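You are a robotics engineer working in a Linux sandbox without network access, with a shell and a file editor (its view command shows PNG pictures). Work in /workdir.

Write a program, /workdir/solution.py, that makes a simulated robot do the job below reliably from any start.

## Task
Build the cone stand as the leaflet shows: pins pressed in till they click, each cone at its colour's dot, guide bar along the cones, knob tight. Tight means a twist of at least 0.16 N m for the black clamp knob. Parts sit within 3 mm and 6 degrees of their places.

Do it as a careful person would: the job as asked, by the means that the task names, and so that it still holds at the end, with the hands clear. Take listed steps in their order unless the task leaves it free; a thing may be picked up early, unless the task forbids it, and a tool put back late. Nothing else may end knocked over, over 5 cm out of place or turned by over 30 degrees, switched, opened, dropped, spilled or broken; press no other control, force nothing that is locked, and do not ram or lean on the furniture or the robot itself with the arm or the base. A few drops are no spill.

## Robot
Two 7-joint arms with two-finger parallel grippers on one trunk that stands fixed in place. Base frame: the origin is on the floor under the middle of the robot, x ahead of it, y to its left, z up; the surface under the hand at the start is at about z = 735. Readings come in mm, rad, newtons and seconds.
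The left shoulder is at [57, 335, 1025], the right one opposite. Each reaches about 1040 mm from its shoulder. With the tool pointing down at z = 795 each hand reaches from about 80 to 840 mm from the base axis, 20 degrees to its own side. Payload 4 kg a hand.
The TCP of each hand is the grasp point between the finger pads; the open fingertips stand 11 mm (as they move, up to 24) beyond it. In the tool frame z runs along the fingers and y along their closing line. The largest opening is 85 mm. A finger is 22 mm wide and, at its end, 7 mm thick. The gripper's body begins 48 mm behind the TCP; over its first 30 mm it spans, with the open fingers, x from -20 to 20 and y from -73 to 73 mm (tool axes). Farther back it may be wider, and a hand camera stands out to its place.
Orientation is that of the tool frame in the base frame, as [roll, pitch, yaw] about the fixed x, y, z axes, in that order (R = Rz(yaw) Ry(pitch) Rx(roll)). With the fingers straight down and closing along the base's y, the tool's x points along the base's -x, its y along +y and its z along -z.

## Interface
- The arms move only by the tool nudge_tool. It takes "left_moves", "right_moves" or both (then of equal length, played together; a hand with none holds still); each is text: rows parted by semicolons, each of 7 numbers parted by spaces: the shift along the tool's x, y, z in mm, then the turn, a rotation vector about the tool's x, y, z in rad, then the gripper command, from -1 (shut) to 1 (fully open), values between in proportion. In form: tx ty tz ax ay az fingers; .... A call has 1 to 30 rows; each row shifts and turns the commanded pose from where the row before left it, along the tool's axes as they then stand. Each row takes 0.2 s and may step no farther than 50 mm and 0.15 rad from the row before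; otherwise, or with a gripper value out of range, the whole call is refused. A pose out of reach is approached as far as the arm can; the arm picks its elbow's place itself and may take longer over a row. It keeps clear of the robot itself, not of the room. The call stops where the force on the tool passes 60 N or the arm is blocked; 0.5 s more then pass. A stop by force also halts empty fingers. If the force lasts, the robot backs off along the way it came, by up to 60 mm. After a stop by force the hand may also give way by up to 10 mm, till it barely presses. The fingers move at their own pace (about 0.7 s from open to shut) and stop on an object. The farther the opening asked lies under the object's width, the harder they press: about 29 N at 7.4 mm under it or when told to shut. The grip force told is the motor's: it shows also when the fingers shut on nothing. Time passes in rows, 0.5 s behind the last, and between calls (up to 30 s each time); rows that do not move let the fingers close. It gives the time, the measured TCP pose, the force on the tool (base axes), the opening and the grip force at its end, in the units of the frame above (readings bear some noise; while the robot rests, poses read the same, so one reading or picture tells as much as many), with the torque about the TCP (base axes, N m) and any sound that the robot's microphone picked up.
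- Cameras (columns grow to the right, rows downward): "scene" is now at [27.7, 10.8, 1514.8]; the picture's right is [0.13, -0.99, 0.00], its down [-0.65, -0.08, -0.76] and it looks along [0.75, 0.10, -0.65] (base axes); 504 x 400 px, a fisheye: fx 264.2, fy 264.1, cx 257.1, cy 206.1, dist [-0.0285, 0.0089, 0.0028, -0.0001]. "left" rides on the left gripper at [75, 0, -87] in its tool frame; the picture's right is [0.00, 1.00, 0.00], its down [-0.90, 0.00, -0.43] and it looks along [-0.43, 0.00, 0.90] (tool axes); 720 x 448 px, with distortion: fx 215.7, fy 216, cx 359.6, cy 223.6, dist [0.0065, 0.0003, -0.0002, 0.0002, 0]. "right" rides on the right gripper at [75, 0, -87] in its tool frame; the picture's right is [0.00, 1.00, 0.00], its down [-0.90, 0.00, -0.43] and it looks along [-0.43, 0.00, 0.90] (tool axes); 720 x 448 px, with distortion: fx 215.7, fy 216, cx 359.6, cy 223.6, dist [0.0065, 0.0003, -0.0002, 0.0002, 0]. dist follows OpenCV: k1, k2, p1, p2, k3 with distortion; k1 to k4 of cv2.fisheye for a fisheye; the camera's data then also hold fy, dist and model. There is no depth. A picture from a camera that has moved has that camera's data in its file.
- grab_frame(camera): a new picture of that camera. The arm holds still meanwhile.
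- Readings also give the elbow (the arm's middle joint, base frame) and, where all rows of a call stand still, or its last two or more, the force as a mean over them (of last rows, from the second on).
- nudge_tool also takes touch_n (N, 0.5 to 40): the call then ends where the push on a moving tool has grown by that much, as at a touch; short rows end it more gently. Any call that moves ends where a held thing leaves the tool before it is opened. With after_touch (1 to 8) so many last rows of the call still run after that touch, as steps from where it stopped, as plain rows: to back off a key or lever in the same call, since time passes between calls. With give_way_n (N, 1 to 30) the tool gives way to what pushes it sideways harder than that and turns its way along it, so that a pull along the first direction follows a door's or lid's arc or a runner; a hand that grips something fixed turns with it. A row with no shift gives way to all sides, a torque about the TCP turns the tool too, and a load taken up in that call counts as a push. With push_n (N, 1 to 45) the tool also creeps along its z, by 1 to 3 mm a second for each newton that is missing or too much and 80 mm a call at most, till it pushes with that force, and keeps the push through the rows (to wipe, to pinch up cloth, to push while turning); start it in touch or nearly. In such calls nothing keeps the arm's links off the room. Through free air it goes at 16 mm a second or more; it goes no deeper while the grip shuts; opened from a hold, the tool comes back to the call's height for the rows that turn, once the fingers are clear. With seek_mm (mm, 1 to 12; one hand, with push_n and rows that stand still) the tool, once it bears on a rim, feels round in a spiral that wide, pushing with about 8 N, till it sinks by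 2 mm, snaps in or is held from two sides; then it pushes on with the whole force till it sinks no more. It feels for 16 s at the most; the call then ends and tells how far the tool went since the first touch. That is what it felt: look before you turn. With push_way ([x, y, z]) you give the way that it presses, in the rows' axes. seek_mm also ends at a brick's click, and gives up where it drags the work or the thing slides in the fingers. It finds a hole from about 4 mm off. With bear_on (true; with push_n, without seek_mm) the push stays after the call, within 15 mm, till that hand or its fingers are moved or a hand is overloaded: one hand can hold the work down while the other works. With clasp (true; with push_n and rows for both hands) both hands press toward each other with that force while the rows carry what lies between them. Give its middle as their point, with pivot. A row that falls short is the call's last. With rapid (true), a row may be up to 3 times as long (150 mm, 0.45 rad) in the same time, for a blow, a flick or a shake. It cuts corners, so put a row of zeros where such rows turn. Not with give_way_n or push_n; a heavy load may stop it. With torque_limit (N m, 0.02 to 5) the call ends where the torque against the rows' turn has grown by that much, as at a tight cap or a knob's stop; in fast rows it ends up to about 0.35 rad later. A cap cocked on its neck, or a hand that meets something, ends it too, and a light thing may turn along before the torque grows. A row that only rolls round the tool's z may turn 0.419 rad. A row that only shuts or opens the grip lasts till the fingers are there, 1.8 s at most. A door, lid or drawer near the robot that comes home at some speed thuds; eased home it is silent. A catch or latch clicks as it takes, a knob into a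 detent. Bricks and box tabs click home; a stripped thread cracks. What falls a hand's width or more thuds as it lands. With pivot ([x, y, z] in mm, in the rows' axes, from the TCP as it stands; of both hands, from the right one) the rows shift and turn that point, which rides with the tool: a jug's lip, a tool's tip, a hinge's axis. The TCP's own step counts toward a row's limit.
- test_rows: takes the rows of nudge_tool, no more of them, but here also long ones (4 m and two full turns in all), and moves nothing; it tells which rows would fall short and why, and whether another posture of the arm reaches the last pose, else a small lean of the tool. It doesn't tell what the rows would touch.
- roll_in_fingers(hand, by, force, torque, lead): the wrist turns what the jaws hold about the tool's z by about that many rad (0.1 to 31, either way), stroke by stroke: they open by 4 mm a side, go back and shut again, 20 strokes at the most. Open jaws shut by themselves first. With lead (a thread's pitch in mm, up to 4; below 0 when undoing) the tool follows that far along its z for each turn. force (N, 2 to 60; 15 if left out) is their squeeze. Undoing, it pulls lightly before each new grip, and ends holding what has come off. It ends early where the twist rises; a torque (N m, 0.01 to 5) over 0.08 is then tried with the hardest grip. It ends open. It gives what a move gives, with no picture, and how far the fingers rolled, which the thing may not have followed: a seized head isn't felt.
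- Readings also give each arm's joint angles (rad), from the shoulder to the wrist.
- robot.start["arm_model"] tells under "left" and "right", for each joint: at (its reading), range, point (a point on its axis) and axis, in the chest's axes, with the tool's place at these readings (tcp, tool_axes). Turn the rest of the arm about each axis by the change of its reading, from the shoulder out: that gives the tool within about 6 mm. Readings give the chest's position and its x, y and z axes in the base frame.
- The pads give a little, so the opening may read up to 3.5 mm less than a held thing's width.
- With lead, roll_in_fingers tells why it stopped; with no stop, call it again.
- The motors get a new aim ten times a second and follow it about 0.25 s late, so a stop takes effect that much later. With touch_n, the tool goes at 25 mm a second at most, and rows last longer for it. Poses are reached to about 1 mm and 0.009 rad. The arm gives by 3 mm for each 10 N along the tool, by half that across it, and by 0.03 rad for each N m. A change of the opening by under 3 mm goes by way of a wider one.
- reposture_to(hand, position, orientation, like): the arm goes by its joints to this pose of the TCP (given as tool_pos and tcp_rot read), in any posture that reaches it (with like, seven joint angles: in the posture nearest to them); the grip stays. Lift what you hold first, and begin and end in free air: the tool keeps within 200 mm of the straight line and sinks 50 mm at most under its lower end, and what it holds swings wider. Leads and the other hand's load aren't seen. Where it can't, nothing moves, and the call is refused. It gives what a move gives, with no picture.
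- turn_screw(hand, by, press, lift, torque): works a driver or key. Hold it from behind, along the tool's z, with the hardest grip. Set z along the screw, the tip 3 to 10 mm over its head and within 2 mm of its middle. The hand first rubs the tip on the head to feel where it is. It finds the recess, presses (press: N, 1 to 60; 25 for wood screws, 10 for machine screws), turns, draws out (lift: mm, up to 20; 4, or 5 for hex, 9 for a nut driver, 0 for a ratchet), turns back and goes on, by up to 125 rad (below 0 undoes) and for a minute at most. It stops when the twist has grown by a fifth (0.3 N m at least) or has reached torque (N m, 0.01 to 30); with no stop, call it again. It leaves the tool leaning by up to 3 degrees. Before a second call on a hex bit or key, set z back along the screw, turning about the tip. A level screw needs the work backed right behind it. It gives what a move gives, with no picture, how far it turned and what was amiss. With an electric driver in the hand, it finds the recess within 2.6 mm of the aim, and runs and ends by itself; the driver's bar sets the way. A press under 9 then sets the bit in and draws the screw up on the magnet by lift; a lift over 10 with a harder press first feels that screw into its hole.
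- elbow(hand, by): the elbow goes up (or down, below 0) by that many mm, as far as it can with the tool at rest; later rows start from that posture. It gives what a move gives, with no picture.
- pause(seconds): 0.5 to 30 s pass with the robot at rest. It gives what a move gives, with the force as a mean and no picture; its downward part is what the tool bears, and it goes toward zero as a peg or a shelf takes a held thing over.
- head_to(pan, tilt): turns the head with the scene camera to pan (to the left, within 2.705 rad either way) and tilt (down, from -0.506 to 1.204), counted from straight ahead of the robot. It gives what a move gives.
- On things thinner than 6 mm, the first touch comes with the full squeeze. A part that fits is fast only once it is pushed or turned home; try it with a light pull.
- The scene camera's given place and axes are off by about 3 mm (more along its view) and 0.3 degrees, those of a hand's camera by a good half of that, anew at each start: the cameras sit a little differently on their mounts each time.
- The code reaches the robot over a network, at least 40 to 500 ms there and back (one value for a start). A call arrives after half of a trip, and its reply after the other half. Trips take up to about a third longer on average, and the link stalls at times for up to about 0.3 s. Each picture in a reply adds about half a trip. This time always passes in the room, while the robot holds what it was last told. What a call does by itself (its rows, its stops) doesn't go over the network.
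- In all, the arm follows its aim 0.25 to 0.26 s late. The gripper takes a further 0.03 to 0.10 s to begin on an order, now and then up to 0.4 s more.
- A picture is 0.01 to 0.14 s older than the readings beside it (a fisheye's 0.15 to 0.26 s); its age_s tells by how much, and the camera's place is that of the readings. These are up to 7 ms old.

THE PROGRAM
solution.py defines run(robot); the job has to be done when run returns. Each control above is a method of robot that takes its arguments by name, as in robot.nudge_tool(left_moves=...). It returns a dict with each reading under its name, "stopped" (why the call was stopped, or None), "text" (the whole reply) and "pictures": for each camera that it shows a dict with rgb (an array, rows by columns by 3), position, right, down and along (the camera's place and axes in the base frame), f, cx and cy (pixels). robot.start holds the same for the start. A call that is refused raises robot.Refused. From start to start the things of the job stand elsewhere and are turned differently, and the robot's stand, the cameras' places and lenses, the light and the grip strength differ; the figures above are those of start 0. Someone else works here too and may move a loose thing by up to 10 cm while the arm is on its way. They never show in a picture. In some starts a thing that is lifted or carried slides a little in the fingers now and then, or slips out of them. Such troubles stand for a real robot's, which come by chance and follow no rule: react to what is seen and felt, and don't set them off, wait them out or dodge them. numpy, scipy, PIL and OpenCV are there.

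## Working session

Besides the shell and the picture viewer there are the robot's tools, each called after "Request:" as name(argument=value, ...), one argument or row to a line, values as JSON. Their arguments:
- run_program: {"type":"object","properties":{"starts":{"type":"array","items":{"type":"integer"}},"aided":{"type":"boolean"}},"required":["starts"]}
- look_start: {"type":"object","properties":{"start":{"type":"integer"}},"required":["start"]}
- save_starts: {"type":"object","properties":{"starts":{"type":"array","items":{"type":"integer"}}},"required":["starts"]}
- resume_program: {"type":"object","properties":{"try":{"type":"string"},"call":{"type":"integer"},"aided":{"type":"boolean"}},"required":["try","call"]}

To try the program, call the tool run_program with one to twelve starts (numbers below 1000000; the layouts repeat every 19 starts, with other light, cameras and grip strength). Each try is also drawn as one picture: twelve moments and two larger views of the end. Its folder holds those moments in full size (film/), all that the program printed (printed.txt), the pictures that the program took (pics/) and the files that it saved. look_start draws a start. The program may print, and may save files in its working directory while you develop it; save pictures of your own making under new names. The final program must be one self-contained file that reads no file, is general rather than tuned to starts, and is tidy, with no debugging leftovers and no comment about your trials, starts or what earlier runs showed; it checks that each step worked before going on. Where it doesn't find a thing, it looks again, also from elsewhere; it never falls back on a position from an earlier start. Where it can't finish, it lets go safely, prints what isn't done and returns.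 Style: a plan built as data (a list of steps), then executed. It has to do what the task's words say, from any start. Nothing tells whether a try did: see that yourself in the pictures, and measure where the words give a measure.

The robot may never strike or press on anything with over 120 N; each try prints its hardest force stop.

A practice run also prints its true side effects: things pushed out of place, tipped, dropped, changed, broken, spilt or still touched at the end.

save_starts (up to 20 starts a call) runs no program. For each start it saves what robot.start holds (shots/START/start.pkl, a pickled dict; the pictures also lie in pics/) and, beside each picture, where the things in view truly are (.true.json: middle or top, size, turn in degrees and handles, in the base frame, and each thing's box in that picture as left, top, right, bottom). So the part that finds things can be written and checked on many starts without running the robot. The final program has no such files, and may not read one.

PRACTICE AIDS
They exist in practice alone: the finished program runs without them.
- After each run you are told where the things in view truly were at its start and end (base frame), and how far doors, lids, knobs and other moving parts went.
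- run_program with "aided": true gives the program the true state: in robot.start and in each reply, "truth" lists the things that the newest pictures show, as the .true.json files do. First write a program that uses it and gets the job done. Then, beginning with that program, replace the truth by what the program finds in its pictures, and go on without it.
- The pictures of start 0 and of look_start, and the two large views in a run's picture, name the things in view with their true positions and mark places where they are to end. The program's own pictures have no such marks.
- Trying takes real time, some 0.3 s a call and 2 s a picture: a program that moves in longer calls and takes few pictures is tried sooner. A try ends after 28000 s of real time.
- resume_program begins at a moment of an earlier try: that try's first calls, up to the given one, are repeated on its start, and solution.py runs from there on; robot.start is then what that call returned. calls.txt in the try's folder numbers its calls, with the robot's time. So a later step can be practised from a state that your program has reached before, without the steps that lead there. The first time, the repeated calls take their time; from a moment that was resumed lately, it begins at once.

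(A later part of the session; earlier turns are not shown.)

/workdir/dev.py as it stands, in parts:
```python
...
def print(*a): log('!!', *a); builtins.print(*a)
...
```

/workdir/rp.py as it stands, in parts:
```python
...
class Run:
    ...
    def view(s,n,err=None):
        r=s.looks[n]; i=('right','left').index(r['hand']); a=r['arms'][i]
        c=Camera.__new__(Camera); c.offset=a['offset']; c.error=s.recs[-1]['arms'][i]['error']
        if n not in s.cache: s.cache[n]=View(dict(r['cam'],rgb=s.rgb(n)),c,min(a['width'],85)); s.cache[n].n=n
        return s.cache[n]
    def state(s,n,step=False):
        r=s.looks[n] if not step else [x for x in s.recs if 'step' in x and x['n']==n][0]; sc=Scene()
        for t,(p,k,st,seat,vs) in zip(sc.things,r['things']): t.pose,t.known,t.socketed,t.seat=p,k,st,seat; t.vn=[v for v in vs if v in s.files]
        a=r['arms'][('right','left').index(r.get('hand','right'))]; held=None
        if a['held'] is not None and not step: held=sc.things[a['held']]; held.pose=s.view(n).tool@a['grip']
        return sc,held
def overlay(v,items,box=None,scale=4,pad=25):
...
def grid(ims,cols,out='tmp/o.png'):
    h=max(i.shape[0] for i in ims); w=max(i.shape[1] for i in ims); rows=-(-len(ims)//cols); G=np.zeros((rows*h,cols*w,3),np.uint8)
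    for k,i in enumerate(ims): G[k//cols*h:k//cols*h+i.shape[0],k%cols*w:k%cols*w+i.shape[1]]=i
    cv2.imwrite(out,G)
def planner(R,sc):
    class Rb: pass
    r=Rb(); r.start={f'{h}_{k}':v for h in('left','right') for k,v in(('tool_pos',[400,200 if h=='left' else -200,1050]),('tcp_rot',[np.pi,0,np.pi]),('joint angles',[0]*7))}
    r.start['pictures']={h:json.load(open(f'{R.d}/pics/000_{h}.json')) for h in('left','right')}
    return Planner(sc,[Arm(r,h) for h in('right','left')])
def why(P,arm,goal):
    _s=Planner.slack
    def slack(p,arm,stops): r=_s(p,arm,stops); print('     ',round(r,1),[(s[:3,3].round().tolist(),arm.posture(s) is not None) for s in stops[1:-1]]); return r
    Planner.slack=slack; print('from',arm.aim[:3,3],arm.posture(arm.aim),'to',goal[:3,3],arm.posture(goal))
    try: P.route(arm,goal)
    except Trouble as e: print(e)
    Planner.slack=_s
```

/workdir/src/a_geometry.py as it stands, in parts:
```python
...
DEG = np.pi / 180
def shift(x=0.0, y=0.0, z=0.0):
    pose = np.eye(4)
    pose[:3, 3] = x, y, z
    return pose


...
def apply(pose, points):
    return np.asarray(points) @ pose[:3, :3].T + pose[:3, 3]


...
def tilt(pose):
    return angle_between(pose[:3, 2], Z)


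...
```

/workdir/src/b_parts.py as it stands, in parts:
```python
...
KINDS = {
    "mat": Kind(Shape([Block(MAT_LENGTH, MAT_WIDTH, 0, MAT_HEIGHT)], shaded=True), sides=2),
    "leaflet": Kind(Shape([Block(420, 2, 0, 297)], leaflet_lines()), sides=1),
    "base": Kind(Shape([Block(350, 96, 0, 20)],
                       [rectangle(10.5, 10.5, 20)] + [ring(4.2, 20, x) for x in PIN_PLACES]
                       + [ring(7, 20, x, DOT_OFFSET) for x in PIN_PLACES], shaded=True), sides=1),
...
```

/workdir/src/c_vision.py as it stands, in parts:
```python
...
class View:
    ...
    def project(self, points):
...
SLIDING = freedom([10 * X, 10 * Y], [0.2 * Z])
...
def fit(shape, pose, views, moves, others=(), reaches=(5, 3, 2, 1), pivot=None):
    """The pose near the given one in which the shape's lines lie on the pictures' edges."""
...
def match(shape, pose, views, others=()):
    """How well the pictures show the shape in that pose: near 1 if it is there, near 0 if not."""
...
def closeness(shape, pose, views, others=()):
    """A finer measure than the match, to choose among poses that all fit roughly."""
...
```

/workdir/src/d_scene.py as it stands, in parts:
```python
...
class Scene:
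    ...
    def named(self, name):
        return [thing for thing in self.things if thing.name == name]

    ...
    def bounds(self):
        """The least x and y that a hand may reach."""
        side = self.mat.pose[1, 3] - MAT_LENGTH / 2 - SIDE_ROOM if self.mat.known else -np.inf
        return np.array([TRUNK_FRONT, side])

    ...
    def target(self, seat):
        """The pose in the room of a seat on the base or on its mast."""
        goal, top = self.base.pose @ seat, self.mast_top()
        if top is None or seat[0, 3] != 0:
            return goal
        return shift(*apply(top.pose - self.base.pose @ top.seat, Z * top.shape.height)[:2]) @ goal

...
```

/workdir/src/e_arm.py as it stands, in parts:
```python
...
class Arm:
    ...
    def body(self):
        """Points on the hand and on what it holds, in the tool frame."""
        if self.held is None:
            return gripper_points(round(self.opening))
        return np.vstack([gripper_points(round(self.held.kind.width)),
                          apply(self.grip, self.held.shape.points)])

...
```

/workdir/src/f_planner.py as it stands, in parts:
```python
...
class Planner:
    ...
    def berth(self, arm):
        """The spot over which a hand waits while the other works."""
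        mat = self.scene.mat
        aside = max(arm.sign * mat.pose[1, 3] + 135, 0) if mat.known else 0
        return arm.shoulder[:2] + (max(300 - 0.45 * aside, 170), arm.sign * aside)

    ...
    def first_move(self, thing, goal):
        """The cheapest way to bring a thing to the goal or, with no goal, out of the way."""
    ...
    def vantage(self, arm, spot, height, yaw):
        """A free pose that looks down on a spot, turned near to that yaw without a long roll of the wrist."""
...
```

```bash
cd /workdir; cat st.sh; awk '/^== pad at \+55/{f=1} /^== pad at -135/{f=0} f' runs/015_start58/log.txt | sed -E 's/ +/ /g; s/([0-9]\.[0-9]{3})[0-9]+/\1/g' | cut -c1-260 | head -70
```

```text
#!/bin/bash
# st.sh RUN 'step title' N [exclude]: first N log lines from that step on
awk -v t="== $2" 'index($0,t)==1{f=1} f' runs/$1/log.txt | grep -v -E "${4:-repost}" | sed -e 's/stopped in row/STOP/; s/ (right hand)//; s/ (left hand)//; s/: the force on the tool changed//; s/  */ /g' | cut -c1-${W:-170} | head -$3
== pad at +55 mm call 130 clock 362.7 real 947
 first_move pad [417.1 231.1 747. ] 3.4 left z[ 2.9 -2.9 -9.1] x[ 6.5 -6.5 4.1]
 first_move pad [417.1 231.1 747. ] 3.4 left z[ 2.9 -2.9 -9.1] x[ 6.5 -6.5 4.1]
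 131 +4.8 l rows2 [0. 0. 0.] g70 @[ 345.8 360.1 1034.7] F[-0.2 -0.6 -0.1] w69.5/0.0 
 132 +1.4 r repost e[ 0.1 -0.1 0.3] dj0.02 j7=0.1 @[ 645.4 -233.4 881.5] F[-0.2 -0.6 -0.7] w70.8/0.1 
 133 +2.7 r repost e[-0.3 -0.1 0.7] dj0.02 j7=0.5 @[ 492.1 -504.2 988.4] F[0.9 0. 0.4] w70.8/0.0 
 134 +2.5 r repost e[-0.1 -0.6 1. ] dj0.07 j7=0.9 @[ 246.7 -580.6 1036. ] F[-0.5 -1.1 0.3] w70.8/0.1 
 135 +3.3 l repost e[-0.2 -0.4 0. ] dj0.02 j7=0.8 @[394.7 247.5 956.4] F[-1. 0.7 -0.5] w70.2/0.1 
 136 +3.3 l repost e[ 0.4 0.5 -0.2] dj0.03 j7=1.6 @[413.6 235.6 884. ] F[-0.8 -0.3 -1.1] w69.7/0.2 
 137 +7.0 l repost e[ 0.1 -0.6 -0.4] dj0.05 j7=-0.4 @[413.3 234.5 796.8] F[-0.4 0.2 -0.2] w70.0/0.0 
 138 look left
 confirm pad True [417. 231.3 747. ] t0.0 ERR [0. 0.3 0. ] t0 0.81
 first_move pad [417. 231.3 747. ] 3.4 left z[ 2.9 -2.9 -9.1] x[ 6.5 -6.5 4.1]
 139 +7.6 l rows9 [-13.1 -0.1 29.2] g70 touch_n=4.5 @[412.8 236. 765.5] F[-0.4 -0.4 -0.4] w70.0/0.0 
 140 look left
 confirm pad True [416.8 231.3 747. ] t0.0 ERR [-0.2 0.3 0. ] t0 0.82
 141 +5.8 l rows2 [0. 0. 0.] g0 @[412.8 236. 765.5] F[-0.1 0.3 -1. ] w56.0/32.4 
 142 +2.5 l rows7 [ 13. 0. -29.2] g0 touch_n=8.0 @[412.8 235.8 797.9] F[0.6 0.4 0.2] w56.0/32.6 
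 REFUSED reposture_to {'hand': 'left', 'position': [413.097, 235.201, 889.606], 'orientation': [-3.141, -0.418, -0.785], 'like': [0.040, 0.228, 0.0, 2.333, -0.833, 0.381, 1.496]} it found no way there; nothing moved
!! pad at +55 mm: the robot refused a move: it found no way there; nothing moved
 REFUSED reposture_to {'hand': 'left', 'position': [413.097, 235.201, 889.606], 'orientation': [-3.141, -0.418, -0.785], 'like': [0.040, 0.228, 0.0, 2.333, -0.833, 0.381, 1.496]} it found no way there; nothing moved
!! pad at +55 mm: the robot refused a move: it found no way there; nothing moved
 REFUSED reposture_to {'hand': 'left', 'position': [413.097, 235.201, 889.606], 'orientation': [-3.141, -0.418, -0.785], 'like': [0.040, 0.228, 0.0, 2.333, -0.833, 0.381, 1.496]} it found no way there; nothing moved
 REFUSED reposture_to {'hand': 'left', 'position': [413.097, 235.201, 889.606], 'orientation': [-3.141, -0.418, -0.785], 'like': [0.040, 0.228, 0.0, 2.333, -0.833, 0.381, 1.496]} it found no way there; nothing moved
!! pad at +55 mm: the robot refused a move: it found no way there; nothing moved
 REFUSED reposture_to {'hand': 'left', 'position': [413.097, 235.201, 889.606], 'orientation': [-3.141, -0.418, -0.785], 'like': [0.040, 0.228, 0.0, 2.333, -0.833, 0.381, 1.496]} it found no way there; nothing moved
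!! pad at +55 mm: the robot refused a move: it found no way there; nothing moved
 REFUSED reposture_to {'hand': 'left', 'position': [413.097, 235.201, 889.606], 'orientation': [-3.141, -0.418, -0.785], 'like': [0.040, 0.228, 0.0, 2.333, -0.833, 0.381, 1.496]} it found no way there; nothing moved
 REFUSED reposture_to {'hand': 'left', 'position': [413.097, 235.201, 889.606], 'orientation': [-3.141, -0.418, -0.785], 'like': [0.040, 0.228, 0.0, 2.333, -0.833, 0.381, 1.496]} it found no way there; nothing moved
!! pad at +55 mm: the robot refused a move: it found no way there; nothing moved
 143 +13.4 l repost e[ 0.3 -0.4 -0. ] dj0.03 j7=1.5 @[413.4 234.8 889.6] F[ 0.2 0.1 -0.3] w56.0/32.8 
 144 +4.4 l repost e[0.1 0. 0.1] dj0.02 j7=0.5 @[576.2 53.8 894.6] F[-0.8 -0.5 -0.6] w56.0/32.8 
 145 +4.3 l repost e[-0.2 0.7 0.3] dj0.05 j7=-0.6 @[ 654.5 -152.4 889.8] F[-0.5 0. -0.1] w56.0/31.8 
 146 +1.3 l repost e[ 1. -0.2 -0.1] dj0.04 j7=-0.6 @[ 655.7 -153.3 865.4] F[ 0. -0.4 -0.1] w56.0/33.2 
 147 look left
 held_pose pad d[0. 0. 0.] 0.0 0.78>0.78 [ 661. -155. 847.1] t0.2 ERR [-1. -0. 0.1] t0
 confirm_base True [ 670.6 -100.7 751. ] t0.0 h-101.0 ERR [-0.4 0.3 0. ] t0 h-101.0 0.88
 148 +6.8 l rows24 [-38.2 0.1 83.7] g0 touch_n=4.5 @[ 654.7 -153.1 785.2] F[-0.9 0.6 0.7] w56.0/32.6 stopped in row 24 (left hand): the force on the tool changed
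 lower (0, 0) h-0.3 miss [ 0.6 -0.1]
 149 +1.6 l rows2 [0. 0. 0.] g70 @[ 654.6 -153.1 785.2] F[-0.6 0.3 0.1] w70.8/0.1 
 150 +4.4 l rows17 [ 32.6 0.2 -73.4] g70 touch_n=8.0 @[ 654.4 -152.5 865. ] F[ 0.4 -0.1 -0.3] w70.8/0.1 
 151 look left
 confirm_base True [ 671. -100.7 751. ] t0.0 h-101.1 ERR [0. 0.3 0. ] t0 h-101.0 0.89
 confirm_seated pad True [ 661.1 -154.7 767. ] t0.0 ERR [ 0.1 -0.7 0. ] t0 0.76 off [ 0.7 -0.1 0. ]
```

```bash
cd /workdir; W=190 ./st.sh 015_start58 'pad at -55' 40 xxx; echo; W=190 ./st.sh 015_start71 'silver mast' 120 | grep -v -E "^ [0-9]+ look"
```

```text
== pad at -55 mm call 168 clock 488.3 real 1121
 first_move pad [ 724.3 -619.7 741. ] 1.4 right z[ 0.5 -2. -9.8] x[ 2.5 -9.4 2.1]
 first_move pad [ 724.3 -619.7 741. ] 1.4 right z[ 0.5 -2. -9.8] x[ 2.5 -9.4 2.1]
 169 +4.2 l repost e[-0.2 0.4 0.7] dj0.04 j7=0.1 @[695. 32.7 883.9] F[0.6 0.9 0.3] w69.5/0.1 
 170 +2.4 l repost e[-0.7 0.5 0.6] dj0.02 j7=0.1 @[ 567.5 242.4 1000.6] F[-1.2 0.2 0. ] w70.0/0.0 
 171 +2.6 l repost e[-0.5 0.5 0.5] dj0.11 j7=0.1 @[ 345.2 360.5 1035.5] F[-0.5 0.1 0. ] w70.0/0.1 
!! pad at -55 mm: the right hand has no free way
 first_move pad [ 724.3 -619.7 741. ] 1.5 right z[ 1.8 1. -9.8] x[8.5 4.9 2.1]
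 first_move pad [ 724.3 -619.7 741. ] 1.5 right z[ 1.8 1. -9.8] x[8.5 4.9 2.1]
 172 +5.3 r repost e[0.4 0.6 0. ] dj0.01 j7=0.9 @[ 484.1 -655.7 1071.9] F[ 0.8 -0.2 -0.9] w70.8/0.0 
 173 +3.3 r repost e[0.1 0.4 0. ] dj0.04 j7=1.0 @[ 691.4 -604.7 1033.1] F[ 0.5 -0.8 -0.3] w70.8/0.1 
 174 +2.7 r repost e[-0.2 -0. -0.1] dj0.02 j7=1.1 @[ 721.7 -621.1 790.2] F[ 0. -0.5 0.3] w70.8/0.1 
 175 look right
 confirm pad True [ 724.3 -619.2 741. ] t0.0 ERR [-0.7 -0.2 0. ] t0 0.82
 first_move pad [ 724.3 -619.2 741. ] 1.5 right z[ 1.8 1. -9.8] x[8.5 4.9 2.1]
 176 +8.1 r rows9 [-6.4 -0.4 31.3] g70 touch_n=4.5 @[ 722. -620. 758.] F[-0.1 0.9 -0.2] w70.8/0.0 
 177 look right
 confirm pad True [ 724.3 -619.1 741. ] t0.0 ERR [-0.7 -0.1 0. ] t0 0.83
 178 +6.1 r rows2 [0. 0. 0.] g0 @[ 722.1 -620.1 757.6] F[ 0.7 -0.7 0.3] w54.4/32.9 
 179 +2.4 r rows7 [ 6.7 0. -31.3] g0 touch_n=8.0 @[ 722.1 -620. 790.8] F[ 0.6 -0.3 -0.1] w54.4/32.5 
 180 +2.0 r repost e[-0.3 -0.4 0.6] dj0.02 j7=1.0 @[ 721.6 -621. 888.6] F[-0.3 0.4 0.3] w54.4/32.6 
 181 +3.3 r repost e[-0.3 -0.1 0.2] dj0.02 j7=0.6 @[ 767.9 -326.5 901.9] F[ 0.1 0. -0.8] w54.4/32.7 
 182 +2.5 r repost e[-0.6 -0.4 -0.2] dj0.03 j7=0.1 @[678.9 -48.6 887.8] F[ 0.2 -0.4 -0.5] w54.4/32.8 
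 183 +1.3 r repost e[ 0.3 -0.3 0.5] dj0.02 j7=0.1 @[679.8 -48.5 864.5] F[ 0.2 0.3 -0.1] w54.4/32.2 
 184 look right
 held_pose pad d[0. 0. 0.] 0.0 0.77>0.77 [681.9 -47.9 847.3] t0.2 ERR [-0.1 -0.9 -0.7] t1
 confirm_base True [ 671. -101.3 751. ] t0.0 h-101.1 ERR [ 0. -0.3 0. ] t0 h-101.0 0.81
 185 +6.7 r rows24 [-19.4 0.2 89.9] g0 touch_n=4.5 @[679.9 -48.6 784.1] F[-0.1 -0.7 0.7] w54.0/32.3 STOP 24: the force on the tool change
 lower (0, 0) h0.1 miss [ 0.4 -0.2]
 186 +1.8 r rows2 [0. 0. 0.] g70 @[680. -48.5 784.1] F[-0.1 0.3 0.2] w70.4/0.0 
 187 +4.2 r rows16 [ 16.1 0. -78.3] g70 touch_n=8.0 @[679.9 -49.4 864.9] F[ 0.3 -0.3 0.2] w70.4/0.0 
 188 look right
 confirm_base True [ 670.9 -100.8 751. ] t0.0 h-101.1 ERR [-0.1 0.2 0. ] t0 h-101.0 0.82
 confirm_seated pad True [682.7 -47. 767. ] t0.0 ERR [0.7 0. 0. ] t0 0.73 off [ 1.1 -0.1 0. ]
== insert at +135 mm call 188 clock 547.2 real 1214
 first_move insert [ 634.2 -331.2 758. ] 0.0 right z[ -0. -0. -10.] x[10. -0. -0.]
 first_move insert [ 634.2 -331.2 758. ] 0.0 right z[ -0. -0. -10.] x[10. -0. -0.]
 189 +6.2 r rows2 [0. 0. 0.] g49 @[679.6 -49.4 864.3] F[0.3 0.2 0.4] w49.3/0.1 
 190 +1.6 r repost e[-0.3 -0.5 -0.1] dj0.03 j7=0.1 @[679.2 -49. 887.8] F[ 0.3 -0.1 0.3] w49.3/0.1 
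 191 +2.9 r repost e[0.1 0.7 0.4] dj0.02 j7=0.0 @[ 634.3 -330.5 886.3] F[0.5 0.2 0.6] w49.3/0.0 

== silver mast into the black one call 367 clock 936.4 real 1786
 first_move upper mast [ 365.3 -297.6 806. ] 0.1 right z[ -0. 0. -10.] x[10. -0. -0.]
 first_move upper mast [ 365.3 -297.6 806. ] 0.1 right z[ -0. 0. -10.] x[10. -0. -0.]
 368 +2.1 r rows2 [0. 0. 0.] g28 @[540.3 -60.1 901.3] F[ 0.8 -0.1 -0.4] w27.9/0.0 
 confirm upper mast True [ 364.8 -298.1 806. ] t0.0 h89.8 ERR [-0.2 -0.1 0. ] t0 h-90.0 0.42
 first_move upper mast [ 364.8 -298.1 806. ] 0.1 right z[ -0. 0. -10.] x[10. -0. -0.]
 375 +4.5 r rows19 [ 0. 0. 74.] g28 touch_n=4.5 @[ 365. -298.1 834.3] F[ 0.5 0.2 -0.3] w27.9/0.0 
 find knob False [ 416.6 -508.1 747.1] t34.5 0.00
 confirm upper mast True [ 364.2 -298.3 806. ] t0.0 h89.8 ERR [-0.8 -0.3 0. ] t0 h-90.0 0.67
 377 +6.8 r rows2 [0. 0. 0.] g0 @[ 365. -298.1 834.3] F[-0.2 -0.3 0.9] w13.9/33.1 
 378 +3.8 r rows15 [ 0. 0. -74.] g0 touch_n=8.0 @[ 364.7 -298.3 907.4] F[-0.1 -0.3 -0.3] w13.9/32.8 
 held_pose upper mast d[0. 0. 0.] 0.0 0.53>0.53 [541.7 -60.9 931.6] t0.1 h-180.0 ERR [-0.3 0.1 -0.4] t0 h-90.0
 confirm_base True [541.2 -60. 751. ] t0.0 h-90.1 ERR [ 1.2 -0. 0. ] t0 h-90.0 0.74 top [541.3 -60.4 802. ] t0.2 h-89.8 ERR [ 1.3 -0.4 -0. ] t0 h0.0 sway [-0. -0.3]
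 384 +3.2 r rows13 [ 0.2 -0.4 45. ] g0 touch_n=4.5 @[543.1 -59.8 940.3] F[-0.7 -0.6 1.5] w13.9/33.0 STOP 9
 lower (0, 0) h13.0 miss [1.2 0.5]
 385 +1.7 r rows5 [ -1. 0.5 -20. ] g0 touch_n=8.0 @[540.7 -60.7 960.4] F[-0.1 -0.7 -0.5] w13.9/32.4 
 386 +3.2 r rows13 [-1.5 -0. 45. ] g0 touch_n=4.5 @[540.3 -60.5 927.1] F[ 0.9 -0.6 1. ] w13.9/32.9 STOP 12: the force on the tool change
 lower (-1, 0) h-0.2 miss [-1.6 -0.2]
 387 +1.3 r rows2 [0. 0. 0.] g28 @[540.4 -60.6 927.1] F[ 0.7 -0.6 0.4] w28.3/0.2 
 388 +2.1 r rows7 [ 1.9 -0.2 -33.2] g28 touch_n=8.0 @[542.1 -61.3 959.9] F[ 0.2 -0.2 -0.4] w28.3/0.1 
 confirm_base True [541.7 -60.1 751. ] t0.0 h-90.1 ERR [ 1.7 -0.1 0. ] t0 h-90.0 0.78 top [541.7 -60.5 802. ] t0.3 h-89.3 ERR [ 1.7 -0.5 -0. ] t0 h0.0 sway [-0.2 -0.3]
 confirm_seated upper mast True [540.1 -60.7 899. ] t0.0 h-90.2 ERR [0.1 0.3 0. ] t0 h-90.0 0.38 off [-1.5 -0.6 0. ]
== guide bar onto the mast call 390 clock 981.8 real 1872
 first_move bar [440.2 -59.9 747. ] 1.4 left z[ -0. 0. -10.] x[ 0. -10. -0.]
 first_move bar [440.2 -59.9 747. ] 1.4 left z[ -0. 0. -10.] x[ 0. -10. -0.]
 391 +2.3 l rows2 [0. 0. 0.] g34 @[ 322. 411.4 1034.9] F[ 0.2 0.3 -0.2] w34.6/0.1 
 confirm bar True [440.1 -59.8 747. ] t0.0 h90.0 ERR [0.1 0.2 0. ] t0 h-90.0 0.86
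 first_move bar [440.1 -59.8 747. ] 1.4 left z[ -0. -0. -10.] x[ 0. -10. 0.]
 398 +7.8 l rows9 [-0.1 0.2 32. ] g34 touch_n=4.5 @[440.5 -60. 766.3] F[0.3 0. 0.8] w34.6/0.1 
 confirm bar True [439.9 -59.8 747. ] t0.0 h90.1 ERR [-0.1 0.2 0. ] t0 h-90.0 0.80
 400 +5.8 l rows2 [0. 0. 0.] g0 @[440.7 -60. 766.7] F[-0.4 -0.2 1.3] w19.9/32.5 
 401 +2.2 l rows7 [ 0. 0. -32.] g0 touch_n=8.0 @[440.5 -60. 799. ] F[ 0. 0.9 -0.5] w19.9/32.2 
 held_pose bar d[0. 0. 0.] 0.0 0.76>0.76 [540. -60.7 980.9] t0.1 h90.1 ERR [-0. 0.3 -0.1] t0 h-90.0
 confirm_base True [540.7 -60.2 751. ] t0.0 h-89.9 ERR [ 0.7 -0.2 0. ] t0 h-90.0 0.85 top [539.1 -60.8 899. ] t0.0 h-90.0 ERR [-0.9 0.2 0. ] t0 h-90.0 sway [-1.5 -0.6]
 406 +3.6 l rows15 [ 0. 0. 56.] g0 touch_n=4.5 @[539.4 -61.6 956.7] F[-0.1 1.2 0.5] w19.9/32.5 STOP 15
 lower (0, 0) h0.4 miss [ 0.2 -0.5]
 407 +1.3 l rows2 [0. 0. 0.] g34 @[539.2 -61.6 956.7] F[-0.1 -0.1 0.7] w34.1/0.1 
 408 +2.6 l rows9 [ -0.5 0.4 -43.6] g34 touch_n=8.0 @[ 538.5 -60.1 1000.1] F[0.8 0. 0.6] w34.1/0.1 
 confirm_base True [540.5 -60.4 751. ] t0.0 h-89.9 ERR [ 0.5 -0.4 0. ] t0 h-90.0 0.85 top [539.6 -60.5 899. ] t0.3 h-89.8 ERR [-0.4 0.5 -0. ] t0 h-90.0 sway [-0.8 0.1]
 confirm_seated bar True [539.4 -60.7 937. ] t0.0 h-89.8 ERR [-0.6 0.3 0. ] t0 h-90.0 0.75 off [-1.1 -0.3 0. ]
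== knob onto the stud call 409 clock 1025.0 real 1940
 413 +1.7 r rows2 [0. 0. 0.] g85 @[ 366.3 -556.7 955.4] F[ 0.1 -0.5 -0.5] w85.2/0.1 
 find knob True [ 416.9 -508.6 747.1] t37.0 0.80
 first_move knob [ 416.9 -508.6 747.1] 10.9 right z[ 0.3 2.2 -9.7] x[-1.4 -9.6 -2.2] stage [ 415.7 -118.8 741. ] [0. 0. 1.]
 first_move knob [ 416.9 -508.6 747.1] 10.9 right z[ 0.3 2.2 -9.7] x[-1.4 -9.6 -2.2] stage [ 415.7 -118.8 741. ] [0. 0. 1.]
 419 +31.9 r rows2 [0. 0. 0.] g45 @[ 366.9 -437.8 954.8] F[-0.9 0.1 0.1] w45.3/0.0 
 confirm knob True [ 417.9 -508.7 747.6] t50.5 0.59
 first_move knob [ 417.9 -508.7 747.6] 12.8 right z[ 0.4 2.5 -9.7] x[-1.4 -9.6 -2.5] stage [435.4 161.2 741. ] [0. 0. 1.]
 424 +3.1 r rows12 [11.4 0. 44.1] g45 touch_n=4.5 @[ 417.2 -515. 762.6] F[-0.2 0.3 -0.1] w45.3/0.1 
 confirm knob True [ 416.2 -508.5 748.6] t57.1 0.62
 426 +3.6 r rows2 [0. 0. 0.] g0 @[ 417.2 -515.1 762.8] F[ 0.4 0.3 -0.4] w30.5/32.3 
 427 +2.7 r rows10 [-11.4 0. -44.1] g0 touch_n=8.0 @[ 417.6 -515.6 808.4] F[ 0.6 0.6 -0.9] w30.5/32.7 
 held_pose knob d[0. 0. 0.] 0.0 0.60>0.60 [435.4 160.5 780. ] t0.2
 confirm_base True [540.5 -60.4 751. ] t0.0 h-89.9 ERR [ 0.5 -0.4 0. ] t0 h-90.0 0.55 top [539.4 -60.7 937. ] t0.0 h-89.8 ERR [-0.6 0.3 0. ] t0 h-90.0 sway [-1.1 -0.3]
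 433 +3.1 r rows18 [-46.1 0. 52.7] g0 touch_n=4.5 @[431.5 154.9 766.2] F[-0.1 -1. 1.1] w30.6/32.8 STOP 10: the force on the tool change
 434 +1.4 r rows2 [0. 0. 0.] g45 @[431.5 153.8 766. ] F[ 0.1 -0.1 -0.2] w44.5/0.1 
 435 +1.9 r rows6 [ 17.4 0.2 -20.7] g45 touch_n=8.0 @[430.8 152.8 793.1] F[ 0.2 0. -0.8] w44.5/0.0 
 confirm knob True [437.2 164.1 750. ] t0.0 0.64
 first_move knob [437.2 164.1 750. ] 0.0 right z[ 0. 0. -10.] x[5. 8.7 0. ]
 first_move knob [437.2 164.1 750. ] 0.0 right z[ 0. 0. -10.] x[5. 8.7 0. ]
 confirm knob True [438.1 164.4 753.2] t45.0 0.67
 first_move knob [438.1 164.4 753.2] 10.8 left z[ 2.6 -4.9 -8.3] x[ 0.7 -8.5 5.2] stage [575.4 181.3 741. ] [0. 0. 1.]
 443 +15.6 l rows2 [0. 0. 0.] g45 @[ 322.9 411.1 1034.7] F[-0.1 -0.1 0.1] w44.7/0.0 
!! knob onto the stud: the left hand has no free way
 first_move knob [438.1 164.4 753.2] 11.3 left z[ 1.4 -3.3 -9.3] x[-3.5 8.6 -3.6] stage [435.4 161.2 741. ] [0. 0. 1.]
 first_move knob [438.1 164.4 753.2] 11.3 left z[ 1.4 -3.3 -9.3] x[-3.5 8.6 -3.6] stage [435.4 161.2 741. ] [0. 0. 1.]
 confirm knob True [436.6 164.7 750. ] t0.0 0.64
 first_move knob [436.6 164.7 750. ] 0.0 right z[ 0. 0. -10.] x[8.7 5. 0. ]
 457 +2.7 r rows10 [ 0. 0. 37.] g45 touch_n=4.5 @[436.4 164.6 766.9] F[ 0.5 0.1 -0.7] w44.5/0.0 
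 confirm knob True [436.5 164.6 750. ] t0.0 0.59
 459 +4.2 r rows2 [0. 0. 0.] g0 @[436.4 164.6 767.1] F[-0.4 0.4 -0.3] w30.5/32.8 
 460 +2.3 r rows8 [ 0. 0. -37.] g0 touch_n=8.0 @[436.4 165.2 804.6] F[-0.6 0.1 -0.9] w30.5/32.6 
 held_pose knob d[0. 0. 0.] 0.0 0.56>0.56 [540.3 -61.1 984.2] t0.1
 confirm_base True [541. -60.1 751. ] t0.0 h-90.1 ERR [ 1. -0.1 0. ] t0 h-90.0 0.81 top [539.5 -61.3 937. ] t0.2 h-90.2 ERR [-0.5 -0.3 -0. ] t0 h-90.0 sway [-1.5 -1.2]
 464 +3.2 r rows11 [-0.3 0.6 38. ] g0 touch_n=4.5 @[539.1 -61.3 975.1] F[-0.5 0.5 0.4] w30.5/33.0 STOP 10: the force on the tool change
 lower (0, 0) h0.2 miss [-0.4 0.1]
 465 +1.3 r rows2 [0. 0. 0.] g45 @[539.1 -61.3 975.1] F[-0.3 -0.5 -0.1] w44.2/0.1 
 466 +2.0 r rows6 [ 0.4 0.1 -25.8] g45 touch_n=8.0 @[ 539.8 -60.8 1001.8] F[ 0. -0.2 0.4] w44.2/0.0 
 confirm_base True [541.3 -60.1 751. ] t0.0 h-90.1 ERR [ 1.3 -0.1 0. ] t0 h-90.0 0.71 top [540. -60.3 937. ] t0.1 h-90.0 ERR [-0. -0.3 -0. ] t0 h-90.0 sway [-1.3 -0.1]
 confirm_seated knob True [540.4 -60.2 958. ] t0.0 0.74 off [-0.9 -0.1 0. ]
== knob tight call 468 clock 1251.5 real 2258
 470 +2.7 r rows10 [ 0. 0. 37.] g45 touch_n=4.5 @[539.9 -60.7 974.8] F[ 0.1 -0.4 0. ] w44.2/0.1 
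 471 +64.3 r roll_i @[539.6 -60.5 972.9] F[ 0.7 0.7 -0.4] w45.4/0.1 fingers rolled: 15.882 strokes: 6
 472 +59.9 r roll_i @[540.9 -61.4 972.4] F[ 0. -0.7 0.3] w46.2/0.1 fingers rolled: 12.566 strokes: 5
 473 +64.3 r roll_i @[540.3 -62.4 972.6] F[-0.3 0.2 -0.2] w47.2/0.1 the twist at the wrist rose to the torque asked for fingers rolled: 9.634 strokes: 6
 474 +2.3 r rows8 [ -1.1 -3. -39.6] g47 touch_n=8.0 @[ 540.6 -60.8 1012.7] F[-0.3 1.1 0.1] w47.2/0.0 
 confirm_base True [541.1 -59.9 751. ] t0.0 h-90.1 ERR [1.1 0.1 0. ] t0 h-90.0 0.75 top [542.8 -61.3 958. ] t0.8 sway [ 1.9 -1.4]
 confirm_seated knob True [540.3 -60.3 952. ] t0.0 0.62 off [-0.8 -0.4 0. ]
== guide bar along the cones call 475 clock 1446.5 real 3085
 477 +1.5 r rows2 [0. 0. 0.] g85 @[ 541. -60. 1011.1] F[-0.4 -0.2 0.1] w85.2/0.1 
 confirm_base True [540.4 -59.9 751. ] t0.0 h-90.1 ERR [0.4 0.1 0. ] t0 h-90.0 0.84 top [540.6 -59.8 952. ] t0.3 sway [0.2 0.1]
 bar_error -0.7 0.4 [540.8 -59.9 937. ] t0.0 h-90.8 ERR [0.8 0.1 0. ] t0 h-91.0
!! The cone stand is built.
!! clock 1467.2 real 3104
```

```bash
cd /workdir; cat rp.py; sed -n 1,400p src/c_vision.py | awk '/^def held_pose/,0' | head -70
```

```text
# replay helper: load a run's looks with the state at that time
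import pickle,glob,json,sys,time
exec(''.join(open(f).read() for f in sorted(glob.glob('/workdir/src/[a-z]_*.py'))))
np.set_printoptions(precision=1,suppress=True,linewidth=200)
class Run:
    def __init__(s,d):
        s.d=d=d if d.startswith('runs') else 'runs/'+d; s.recs=[]; f=open(d+'/rec.pkl','rb')
        while True:
            try: s.recs.append(pickle.load(f))
            except Exception: break
        s.looks={r['n']:r for r in s.recs if 'hand' in r}
        files=sorted(x for x in glob.glob(d+'/pics/*.png') if '/000_' not in x)
        s.files=dict(zip(sorted(s.looks),files)); s.cache={}
    def rgb(s,n): return cv2.imread(s.files[n])[...,::-1]
    def view(s,n,err=None):
        r=s.looks[n]; i=('right','left').index(r['hand']); a=r['arms'][i]
        c=Camera.__new__(Camera); c.offset=a['offset']; c.error=s.recs[-1]['arms'][i]['error']
        if n not in s.cache: s.cache[n]=View(dict(r['cam'],rgb=s.rgb(n)),c,min(a['width'],85)); s.cache[n].n=n
        return s.cache[n]
    def state(s,n,step=False):
        r=s.looks[n] if not step else [x for x in s.recs if 'step' in x and x['n']==n][0]; sc=Scene()
        for t,(p,k,st,seat,vs) in zip(sc.things,r['things']): t.pose,t.known,t.socketed,t.seat=p,k,st,seat; t.vn=[v for v in vs if v in s.files]
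        a=r['arms'][('right','left').index(r.get('hand','right'))]; held=None
        if a['held'] is not None and not step: held=sc.things[a['held']]; held.pose=s.view(n).tool@a['grip']
        return sc,held
def overlay(v,items,box=None,scale=4,pad=25):
    cols=[(0,255,0),(255,0,255),(0,255,255),(255,128,0)]
    P=[v.project(v.outline(sh,p)[0]) for sh,p in items]
    if box is None:
        A=np.vstack([v.project(apply(p,sh.points)) for sh,p in items]); box=(*np.maximum(A.min(0)-pad,0).astype(int),*np.minimum(A.max(0)+pad,(720,448)).astype(int))
    x0,y0,x1,y1=box; im=cv2.resize(v.rgb[y0:y1,x0:x1,::-1],None,fx=scale,fy=scale,interpolation=cv2.INTER_CUBIC)
    for px,c in zip(P,cols):
        for p in px: cv2.circle(im,tuple(np.rint((p-(x0,y0)+.5)*scale-.5).astype(int).tolist()),1,c,-1)
    return im
def grid(ims,cols,out='tmp/o.png'):
    h=max(i.shape[0] for i in ims); w=max(i.shape[1] for i in ims); rows=-(-len(ims)//cols); G=np.zeros((rows*h,cols*w,3),np.uint8)
    for k,i in enumerate(ims): G[k//cols*h:k//cols*h+i.shape[0],k%cols*w:k%cols*w+i.shape[1]]=i
    cv2.imwrite(out,G)
def planner(R,sc):
    class Rb: pass
    r=Rb(); r.start={f'{h}_{k}':v for h in('left','right') for k,v in(('tool_pos',[400,200 if h=='left' else -200,1050]),('tcp_rot',[np.pi,0,np.pi]),('joint angles',[0]*7))}
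    r.start['pictures']={h:json.load(open(f'{R.d}/pics/000_{h}.json')) for h in('left','right')}
    return Planner(sc,[Arm(r,h) for h in('right','left')])
def why(P,arm,goal):
    _s=Planner.slack
    def slack(p,arm,stops): r=_s(p,arm,stops); print('     ',round(r,1),[(s[:3,3].round().tolist(),arm.posture(s) is not None) for s in stops[1:-1]]); return r
    Planner.slack=slack; print('from',arm.aim[:3,3],arm.posture(arm.aim),'to',goal[:3,3],arm.posture(goal))
    try: P.route(arm,goal)
    except Trouble as e: print(e)
    Planner.slack=_s
def held_pose(thing, view):
    """The pose of a part between the fingers: as before, unless it has plainly slid or swung."""
    shape, pivot = thing.shape, Z * thing.kind.hold
    x, y, z = view.tool[:3, :3].T
    slid = [shift(*way * unit(y * y[2] - Z)) @ thing.pose for way in np.arange(-6, 22, 1.5)]
    swung = [fit(shape, about(apply(pose, pivot), turn(swing * y)) @ pose, [view],
                 freedom([4 * x, y, 4 * z], [0.1 * y]), (), (4, 3, 2, 1, 1), pivot)
             for pose in slid[::4] for swing in (-0.5, -0.25, 0, 0.25, 0.5)]
    scores = [(match(shape, pose, [view]) - handicap, pose)
              for handicap, poses in ((0, [thing.pose]), (0.12, slid), (0.28, swung)) for pose in poses]
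    return max(scores, key=itemgetter(0))[1]


def best_views(views, shape, pose, count=4):
    """The views that show most of a shape, from nearest."""
    points, middle = apply(pose, shape.points), apply(pose, shape.middle)
    worth = {view: view.shows(view.project(points)).mean() / norm(view.eye - middle) for view in views}
    return sorted((view for view in views if worth[view] > 0), key=worth.get, reverse=True)[:count]


def tone_factor(kind, pose, views, others):
    """1 if the inside of the outline is as dark, as light or as coloured as the part; else less."""
    if not kind.tone or kind.tone == "metal" and tilt(pose) < 45 * DEG:
        return 1.0
    skin = kind.shape.middle + 0.7 * (kind.shape.points - kind.shape.middle)
    skin, inside, around = apply(pose, skin), [], []
    halo = apply(pose, kind.shape.middle) + ring(kind.shape.radius + 15, 0)[:, :3]
    for view in views:
        for points, colours in ((skin, inside), (halo, around)):
            pixels = view.project(points)
            colours.extend(sample(view.rgb, pixels)[view.shows(pixels) & view.unhidden(points, others)])
    if not inside or not around:
        return 0.0
    if kind.tone in HUES:
        return float(has_colour(np.array(inside), kind.tone).mean() > 0.3)
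    colour = np.median(inside, axis=0)
    contrast = colour.mean() / np.median(around, axis=0).mean()
    grey = np.ptp(colour) < 0.36 * colour.max() + 4
    fits = {"dark": contrast < (0.85 if grey else 0.55), "light": grey and contrast > 0.75, "metal": grey}
    return 1.0 if fits[kind.tone] else 0.55


class Search:
    """Proposes poses for a part from several views of one stretch of the table."""

    def __init__(self, views, low, high, cell=2.0):
        self.views, self.low, self.cell = views, np.array(low[:2], float), cell
        self.grid = np.stack(np.meshgrid(np.arange(low[0], high[0], cell),
                                         np.arange(low[1], high[1], cell), [0.0]), -1)[:, :, 0]
        self.levels = {}

    def from_above(self, z):
        """For each view, where it shows the level plane at z, and how much that counts."""
        plane = np.float32(self.grid + Z * z)
        for view in self.views:
            pixels = view.project(plane)
            ray = plane - np.float32(view.eye)
            steepness = ray[..., 2] ** 2 / (ray * ray).sum(axis=2)
            yield view, pixels, view.shows(pixels) * steepness ** 2

    def level(self, z):
        """The edges on which the views agree at that height."""
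        if z not in self.levels:
            total, weights = 0, 0.15
            for view, pixels, weight in self.from_above(z):
                total += edge_field(sample(filtered(view)[0], pixels), 0.04) * weight[..., None]
                weights += weight
            self.levels[z] = cv2.split(cv2.GaussianBlur(total / weights[..., None], (0, 0), 0.7))
        return self.levels[z]
```

```bash
cd /workdir; grep -n -E "look|confirm knob" runs/015_start71/log.txt | awk -F: '$1>0' | grep -B1 "confirm knob" | grep -v "^--" | cut -c1-110; cat > tmp/a1.py <<'E'
from rp import *
R=Run('015_start71')
ns=[n for n in sorted(R.looks) if 433<n<459]
ims=[]
sh=KINDS['knob'].shape
for n in ns:
    v=R.view(n); up=fit(sh,shift(436.6,164.6,741),[v],SLIDING)
    nxt=[m for m in sorted(R.looks) if m>n][0]; sc,_=R.state(nxt); p=sc.named('knob')[0].pose
    print(n,match(sh,up,[v]),match(sh,p,[v]),tilt(p)/DEG, closeness(sh,up,[v],()),closeness(sh,p,[v],()), sc.named('knob')[0].vn)
    c=v.project(np.array([[436.6,164.6,750]]))[0].astype(int)
    b=(c[0]-45,c[1]-40,c[0]+45,c[1]+40)
    ims.append((overlay(v,[],b,3),overlay(v,[(sh,up),(sh,p)],b,3)))
grid([i[0] for i in ims]+[i[1] for i in ims],len(ims))
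E
PYTHONPATH=. python tmp/a1.py
```

```text
654:   422 look right
655:  confirm knob True [ 417.9 -508.7  747.6] t50.5 0.59
659:   425 look right
660:  confirm knob True [ 416.2 -508.5  748.6] t57.1 0.62
674:   437 look right
675:  confirm knob True [437.2 164.1 750. ] t0.0 0.64
682:   442 look right
683:  confirm knob True [438.1 164.4 753.2] t45.0 0.67
695:   450 look left
696:  confirm knob True [436.6 164.7 750. ] t0.0 0.64
705:   458 look right
706:  confirm knob True [436.5 164.6 750. ] t0.0 0.59Traceback (most recent call last):
  File "/workdir/tmp/a1.py", line 1, in <module>
    from rp import *
  File "/workdir/rp.py", line 3, in <module>
    exec(''.join(open(f).read() for f in sorted(glob.glob('/workdir/src/[a-z]_*.py'))))
    ~~~~^^^^^^^^^^^^^^^^^^^^^^^^^^^^^^^^^^^^^^^^^^^^^^^^^^^^^^^^^^^^^^^^^^^^^^^^^^^^^^^
  File "<string>", line 13, in <module>
ModuleNotFoundError: No module named 'cv2'
```

View /workdir/tmp/o.png

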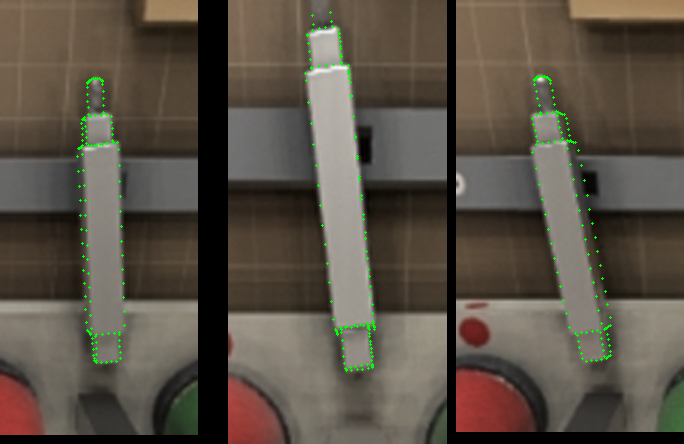

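```bash
cd /workdir; python - < tmp/a1.py
```

```text
437 0.633754747053394 0.6437870703686521 0.00011459665254114654 0.5272476661550783 0.5298566334191525 [437]
442 0.5602863141385593 0.6656819536876465 44.99999999985257 0.538935425729087 0.530290369175008 [442]
450 0.6482949459881053 0.6419075341986931 0.00011459665254114654 0.5114829295338053 0.5044486498346289 [442, 450]
458 0.585179171050937 0.0 0.08375951372781802 0.4688373303895089 0.0 []
```

View /workdir/tmp/o.png

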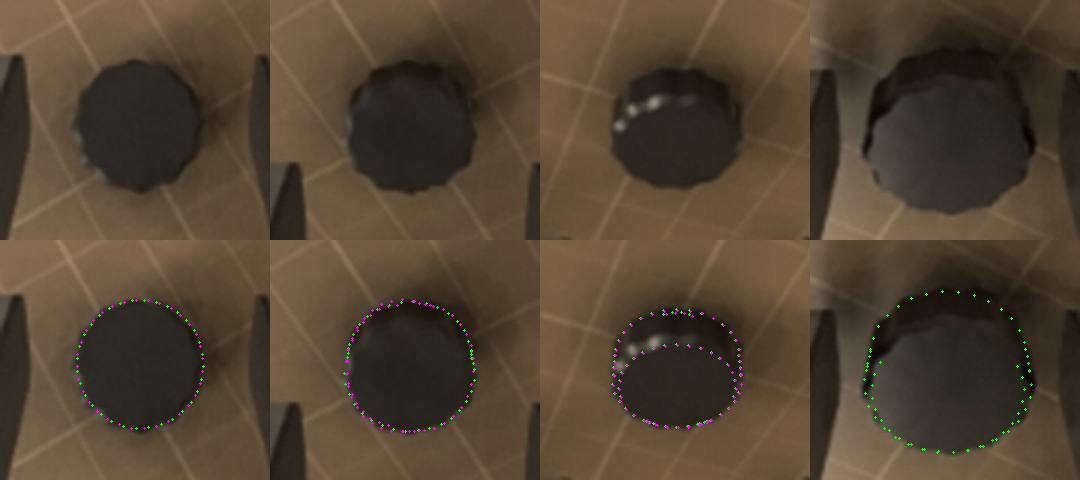

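```bash
cd /workdir; python - <<'E'
from rp import *
R=Run('015_start58'); sc,_=R.state(168,True); P=planner(R,sc); r,l=P.arms
r.aim=P.vantage(r,P.berth(r),300,np.pi); r.opening=70
pad=[t for t in sc.named('pad') if t.loose][0]
m=P.first_move(pad,sc.target(shift(-55,0,20))); print(sc.bounds(), apply(m.grasp.hover,r.body()).min(0), apply(r.aim,r.body()).min(0))
why(P,r,m.grasp.hover)
R=Run('015_start71'); sc,_=R.state(450); P=planner(R,sc); r,l=P.arms
l.aim=P.vantage(l,P.berth(l),300,np.pi); l.opening=45
m=P.first_move(sc.named('knob')[0],sc.target(shift(0,0,208))); print(m.grasp.arm.side, apply(m.grasp.hover,l.body()).min(0))
why(P,l,m.grasp.hover)
E
```

```text
[ 115. -728.] [ 648.4 -712.   772.2] [ 199.1 -648.  1018.8]
from [ 246.8 -580.  1035. ] [-0.9  0.   0.   1.9 -0.   1.2  0.9] to [ 723.6 -616.9  790.3] [-0.3  1.2  0.   0.7  0.2  1.1 -1.1]
      -inf [([489.0, -675.0, 1006.0], True), ([724.0, -617.0, 883.0], True)]
      -inf [([489.0, -675.0, 1018.0], True), ([724.0, -617.0, 908.0], True)]
      -inf [([491.0, -677.0, 1030.0], True), ([724.0, -617.0, 933.0], True)]
      -inf [([492.0, -677.0, 1042.0], True), ([721.0, -616.0, 958.0], True)]
      -inf [([487.0, -674.0, 1052.0], True), ([712.0, -613.0, 983.0], True)]
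      -inf [([482.0, -670.0, 1062.0], True), ([703.0, -610.0, 1008.0], True)]
      -inf [([476.0, -667.0, 1072.0], True), ([692.0, -606.0, 1033.0], True)]
      -inf [([247.0, -580.0, 1056.0], True), ([468.0, -661.0, 1094.0], True), ([680.0, -602.0, 1058.0], True)]
      -inf [([247.0, -580.0, 1055.0], True), ([247.0, -580.0, 1055.0], True), ([488.0, -675.0, 1018.0], True), ([724.0, -617.0, 883.0], True)]
      -inf [([247.0, -580.0, 1055.0], True), ([247.0, -580.0, 1055.0], True), ([488.0, -675.0, 1030.0], True), ([724.0, -617.0, 908.0], True)]
      -inf [([247.0, -580.0, 1055.0], True), ([247.0, -580.0, 1055.0], True), ([490.0, -676.0, 1042.0], True), ([724.0, -617.0, 933.0], True)]
      -inf [([247.0, -580.0, 1055.0], True), ([247.0, -580.0, 1055.0], True), ([491.0, -676.0, 1054.0], True), ([721.0, -616.0, 958.0], True)]
      -inf [([247.0, -580.0, 1055.0], True), ([247.0, -580.0, 1055.0], True), ([485.0, -673.0, 1064.0], True), ([712.0, -613.0, 983.0], True)]
      -inf [([247.0, -580.0, 1055.0], True), ([247.0, -580.0, 1055.0], True), ([480.0, -669.0, 1074.0], True), ([703.0, -610.0, 1008.0], True)]
      -inf [([247.0, -580.0, 1055.0], True), ([247.0, -580.0, 1055.0], True), ([474.0, -665.0, 1084.0], True), ([692.0, -606.0, 1033.0], True)]
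      -inf [([247.0, -580.0, 1056.0], True), ([247.0, -580.0, 1055.0], True), ([469.0, -661.0, 1094.0], True), ([680.0, -602.0, 1058.0], True)]
the right hand has no free way
left [282.8 112.1 787. ]
from [ 322.7  411.2 1035. ] [-0.3 -0.   0.   1.9 -0.   1.2  0.3] to [424.7 171.5 816.1] [ 0.   0.6  0.   2.4  1.4 -0.5 -0. ]
      -inf [([396.0, 236.0, 967.0], True), ([425.0, 171.0, 894.0], True)]
      -inf [([392.0, 249.0, 975.0], True), ([425.0, 171.0, 919.0], True)]
      -inf [([390.0, 260.0, 984.0], True), ([425.0, 171.0, 944.0], True)]
      -inf [([388.0, 268.0, 995.0], True), ([425.0, 171.0, 969.0], True)]
      -inf [([425.0, 171.0, 994.0], True)]
      -inf [([425.0, 171.0, 1019.0], True)]
      -inf [([425.0, 171.0, 1044.0], True)]
      -inf [([323.0, 411.0, 1062.0], True), ([425.0, 171.0, 1069.0], True)]
      -inf [([323.0, 411.0, 1055.0], True), ([323.0, 411.0, 1055.0], True), ([399.0, 233.0, 977.0], True), ([425.0, 171.0, 894.0], True)]
      -inf [([323.0, 411.0, 1055.0], True), ([323.0, 411.0, 1055.0], True), ([395.0, 246.0, 985.0], True), ([425.0, 171.0, 919.0], True)]
      -inf [([323.0, 411.0, 1055.0], True), ([323.0, 411.0, 1055.0], True), ([392.0, 257.0, 995.0], True), ([425.0, 171.0, 944.0], True)]
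      -inf [([323.0, 411.0, 1055.0], True), ([323.0, 411.0, 1055.0], True), ([390.0, 266.0, 1005.0], True), ([425.0, 171.0, 969.0], True)]
      -inf [([323.0, 411.0, 1055.0], True), ([323.0, 411.0, 1055.0], True), ([425.0, 171.0, 994.0], True)]
      -inf [([323.0, 411.0, 1055.0], True), ([323.0, 411.0, 1055.0], True), ([425.0, 171.0, 1019.0], True)]
      -inf [([323.0, 411.0, 1055.0], True), ([323.0, 411.0, 1055.0], True), ([425.0, 171.0, 1044.0], True)]
      -inf [([323.0, 411.0, 1062.0], True), ([323.0, 411.0, 1055.0], True), ([323.0, 411.0, 1055.0], True), ([425.0, 171.0, 1069.0], True)]
the left hand has no free way
```

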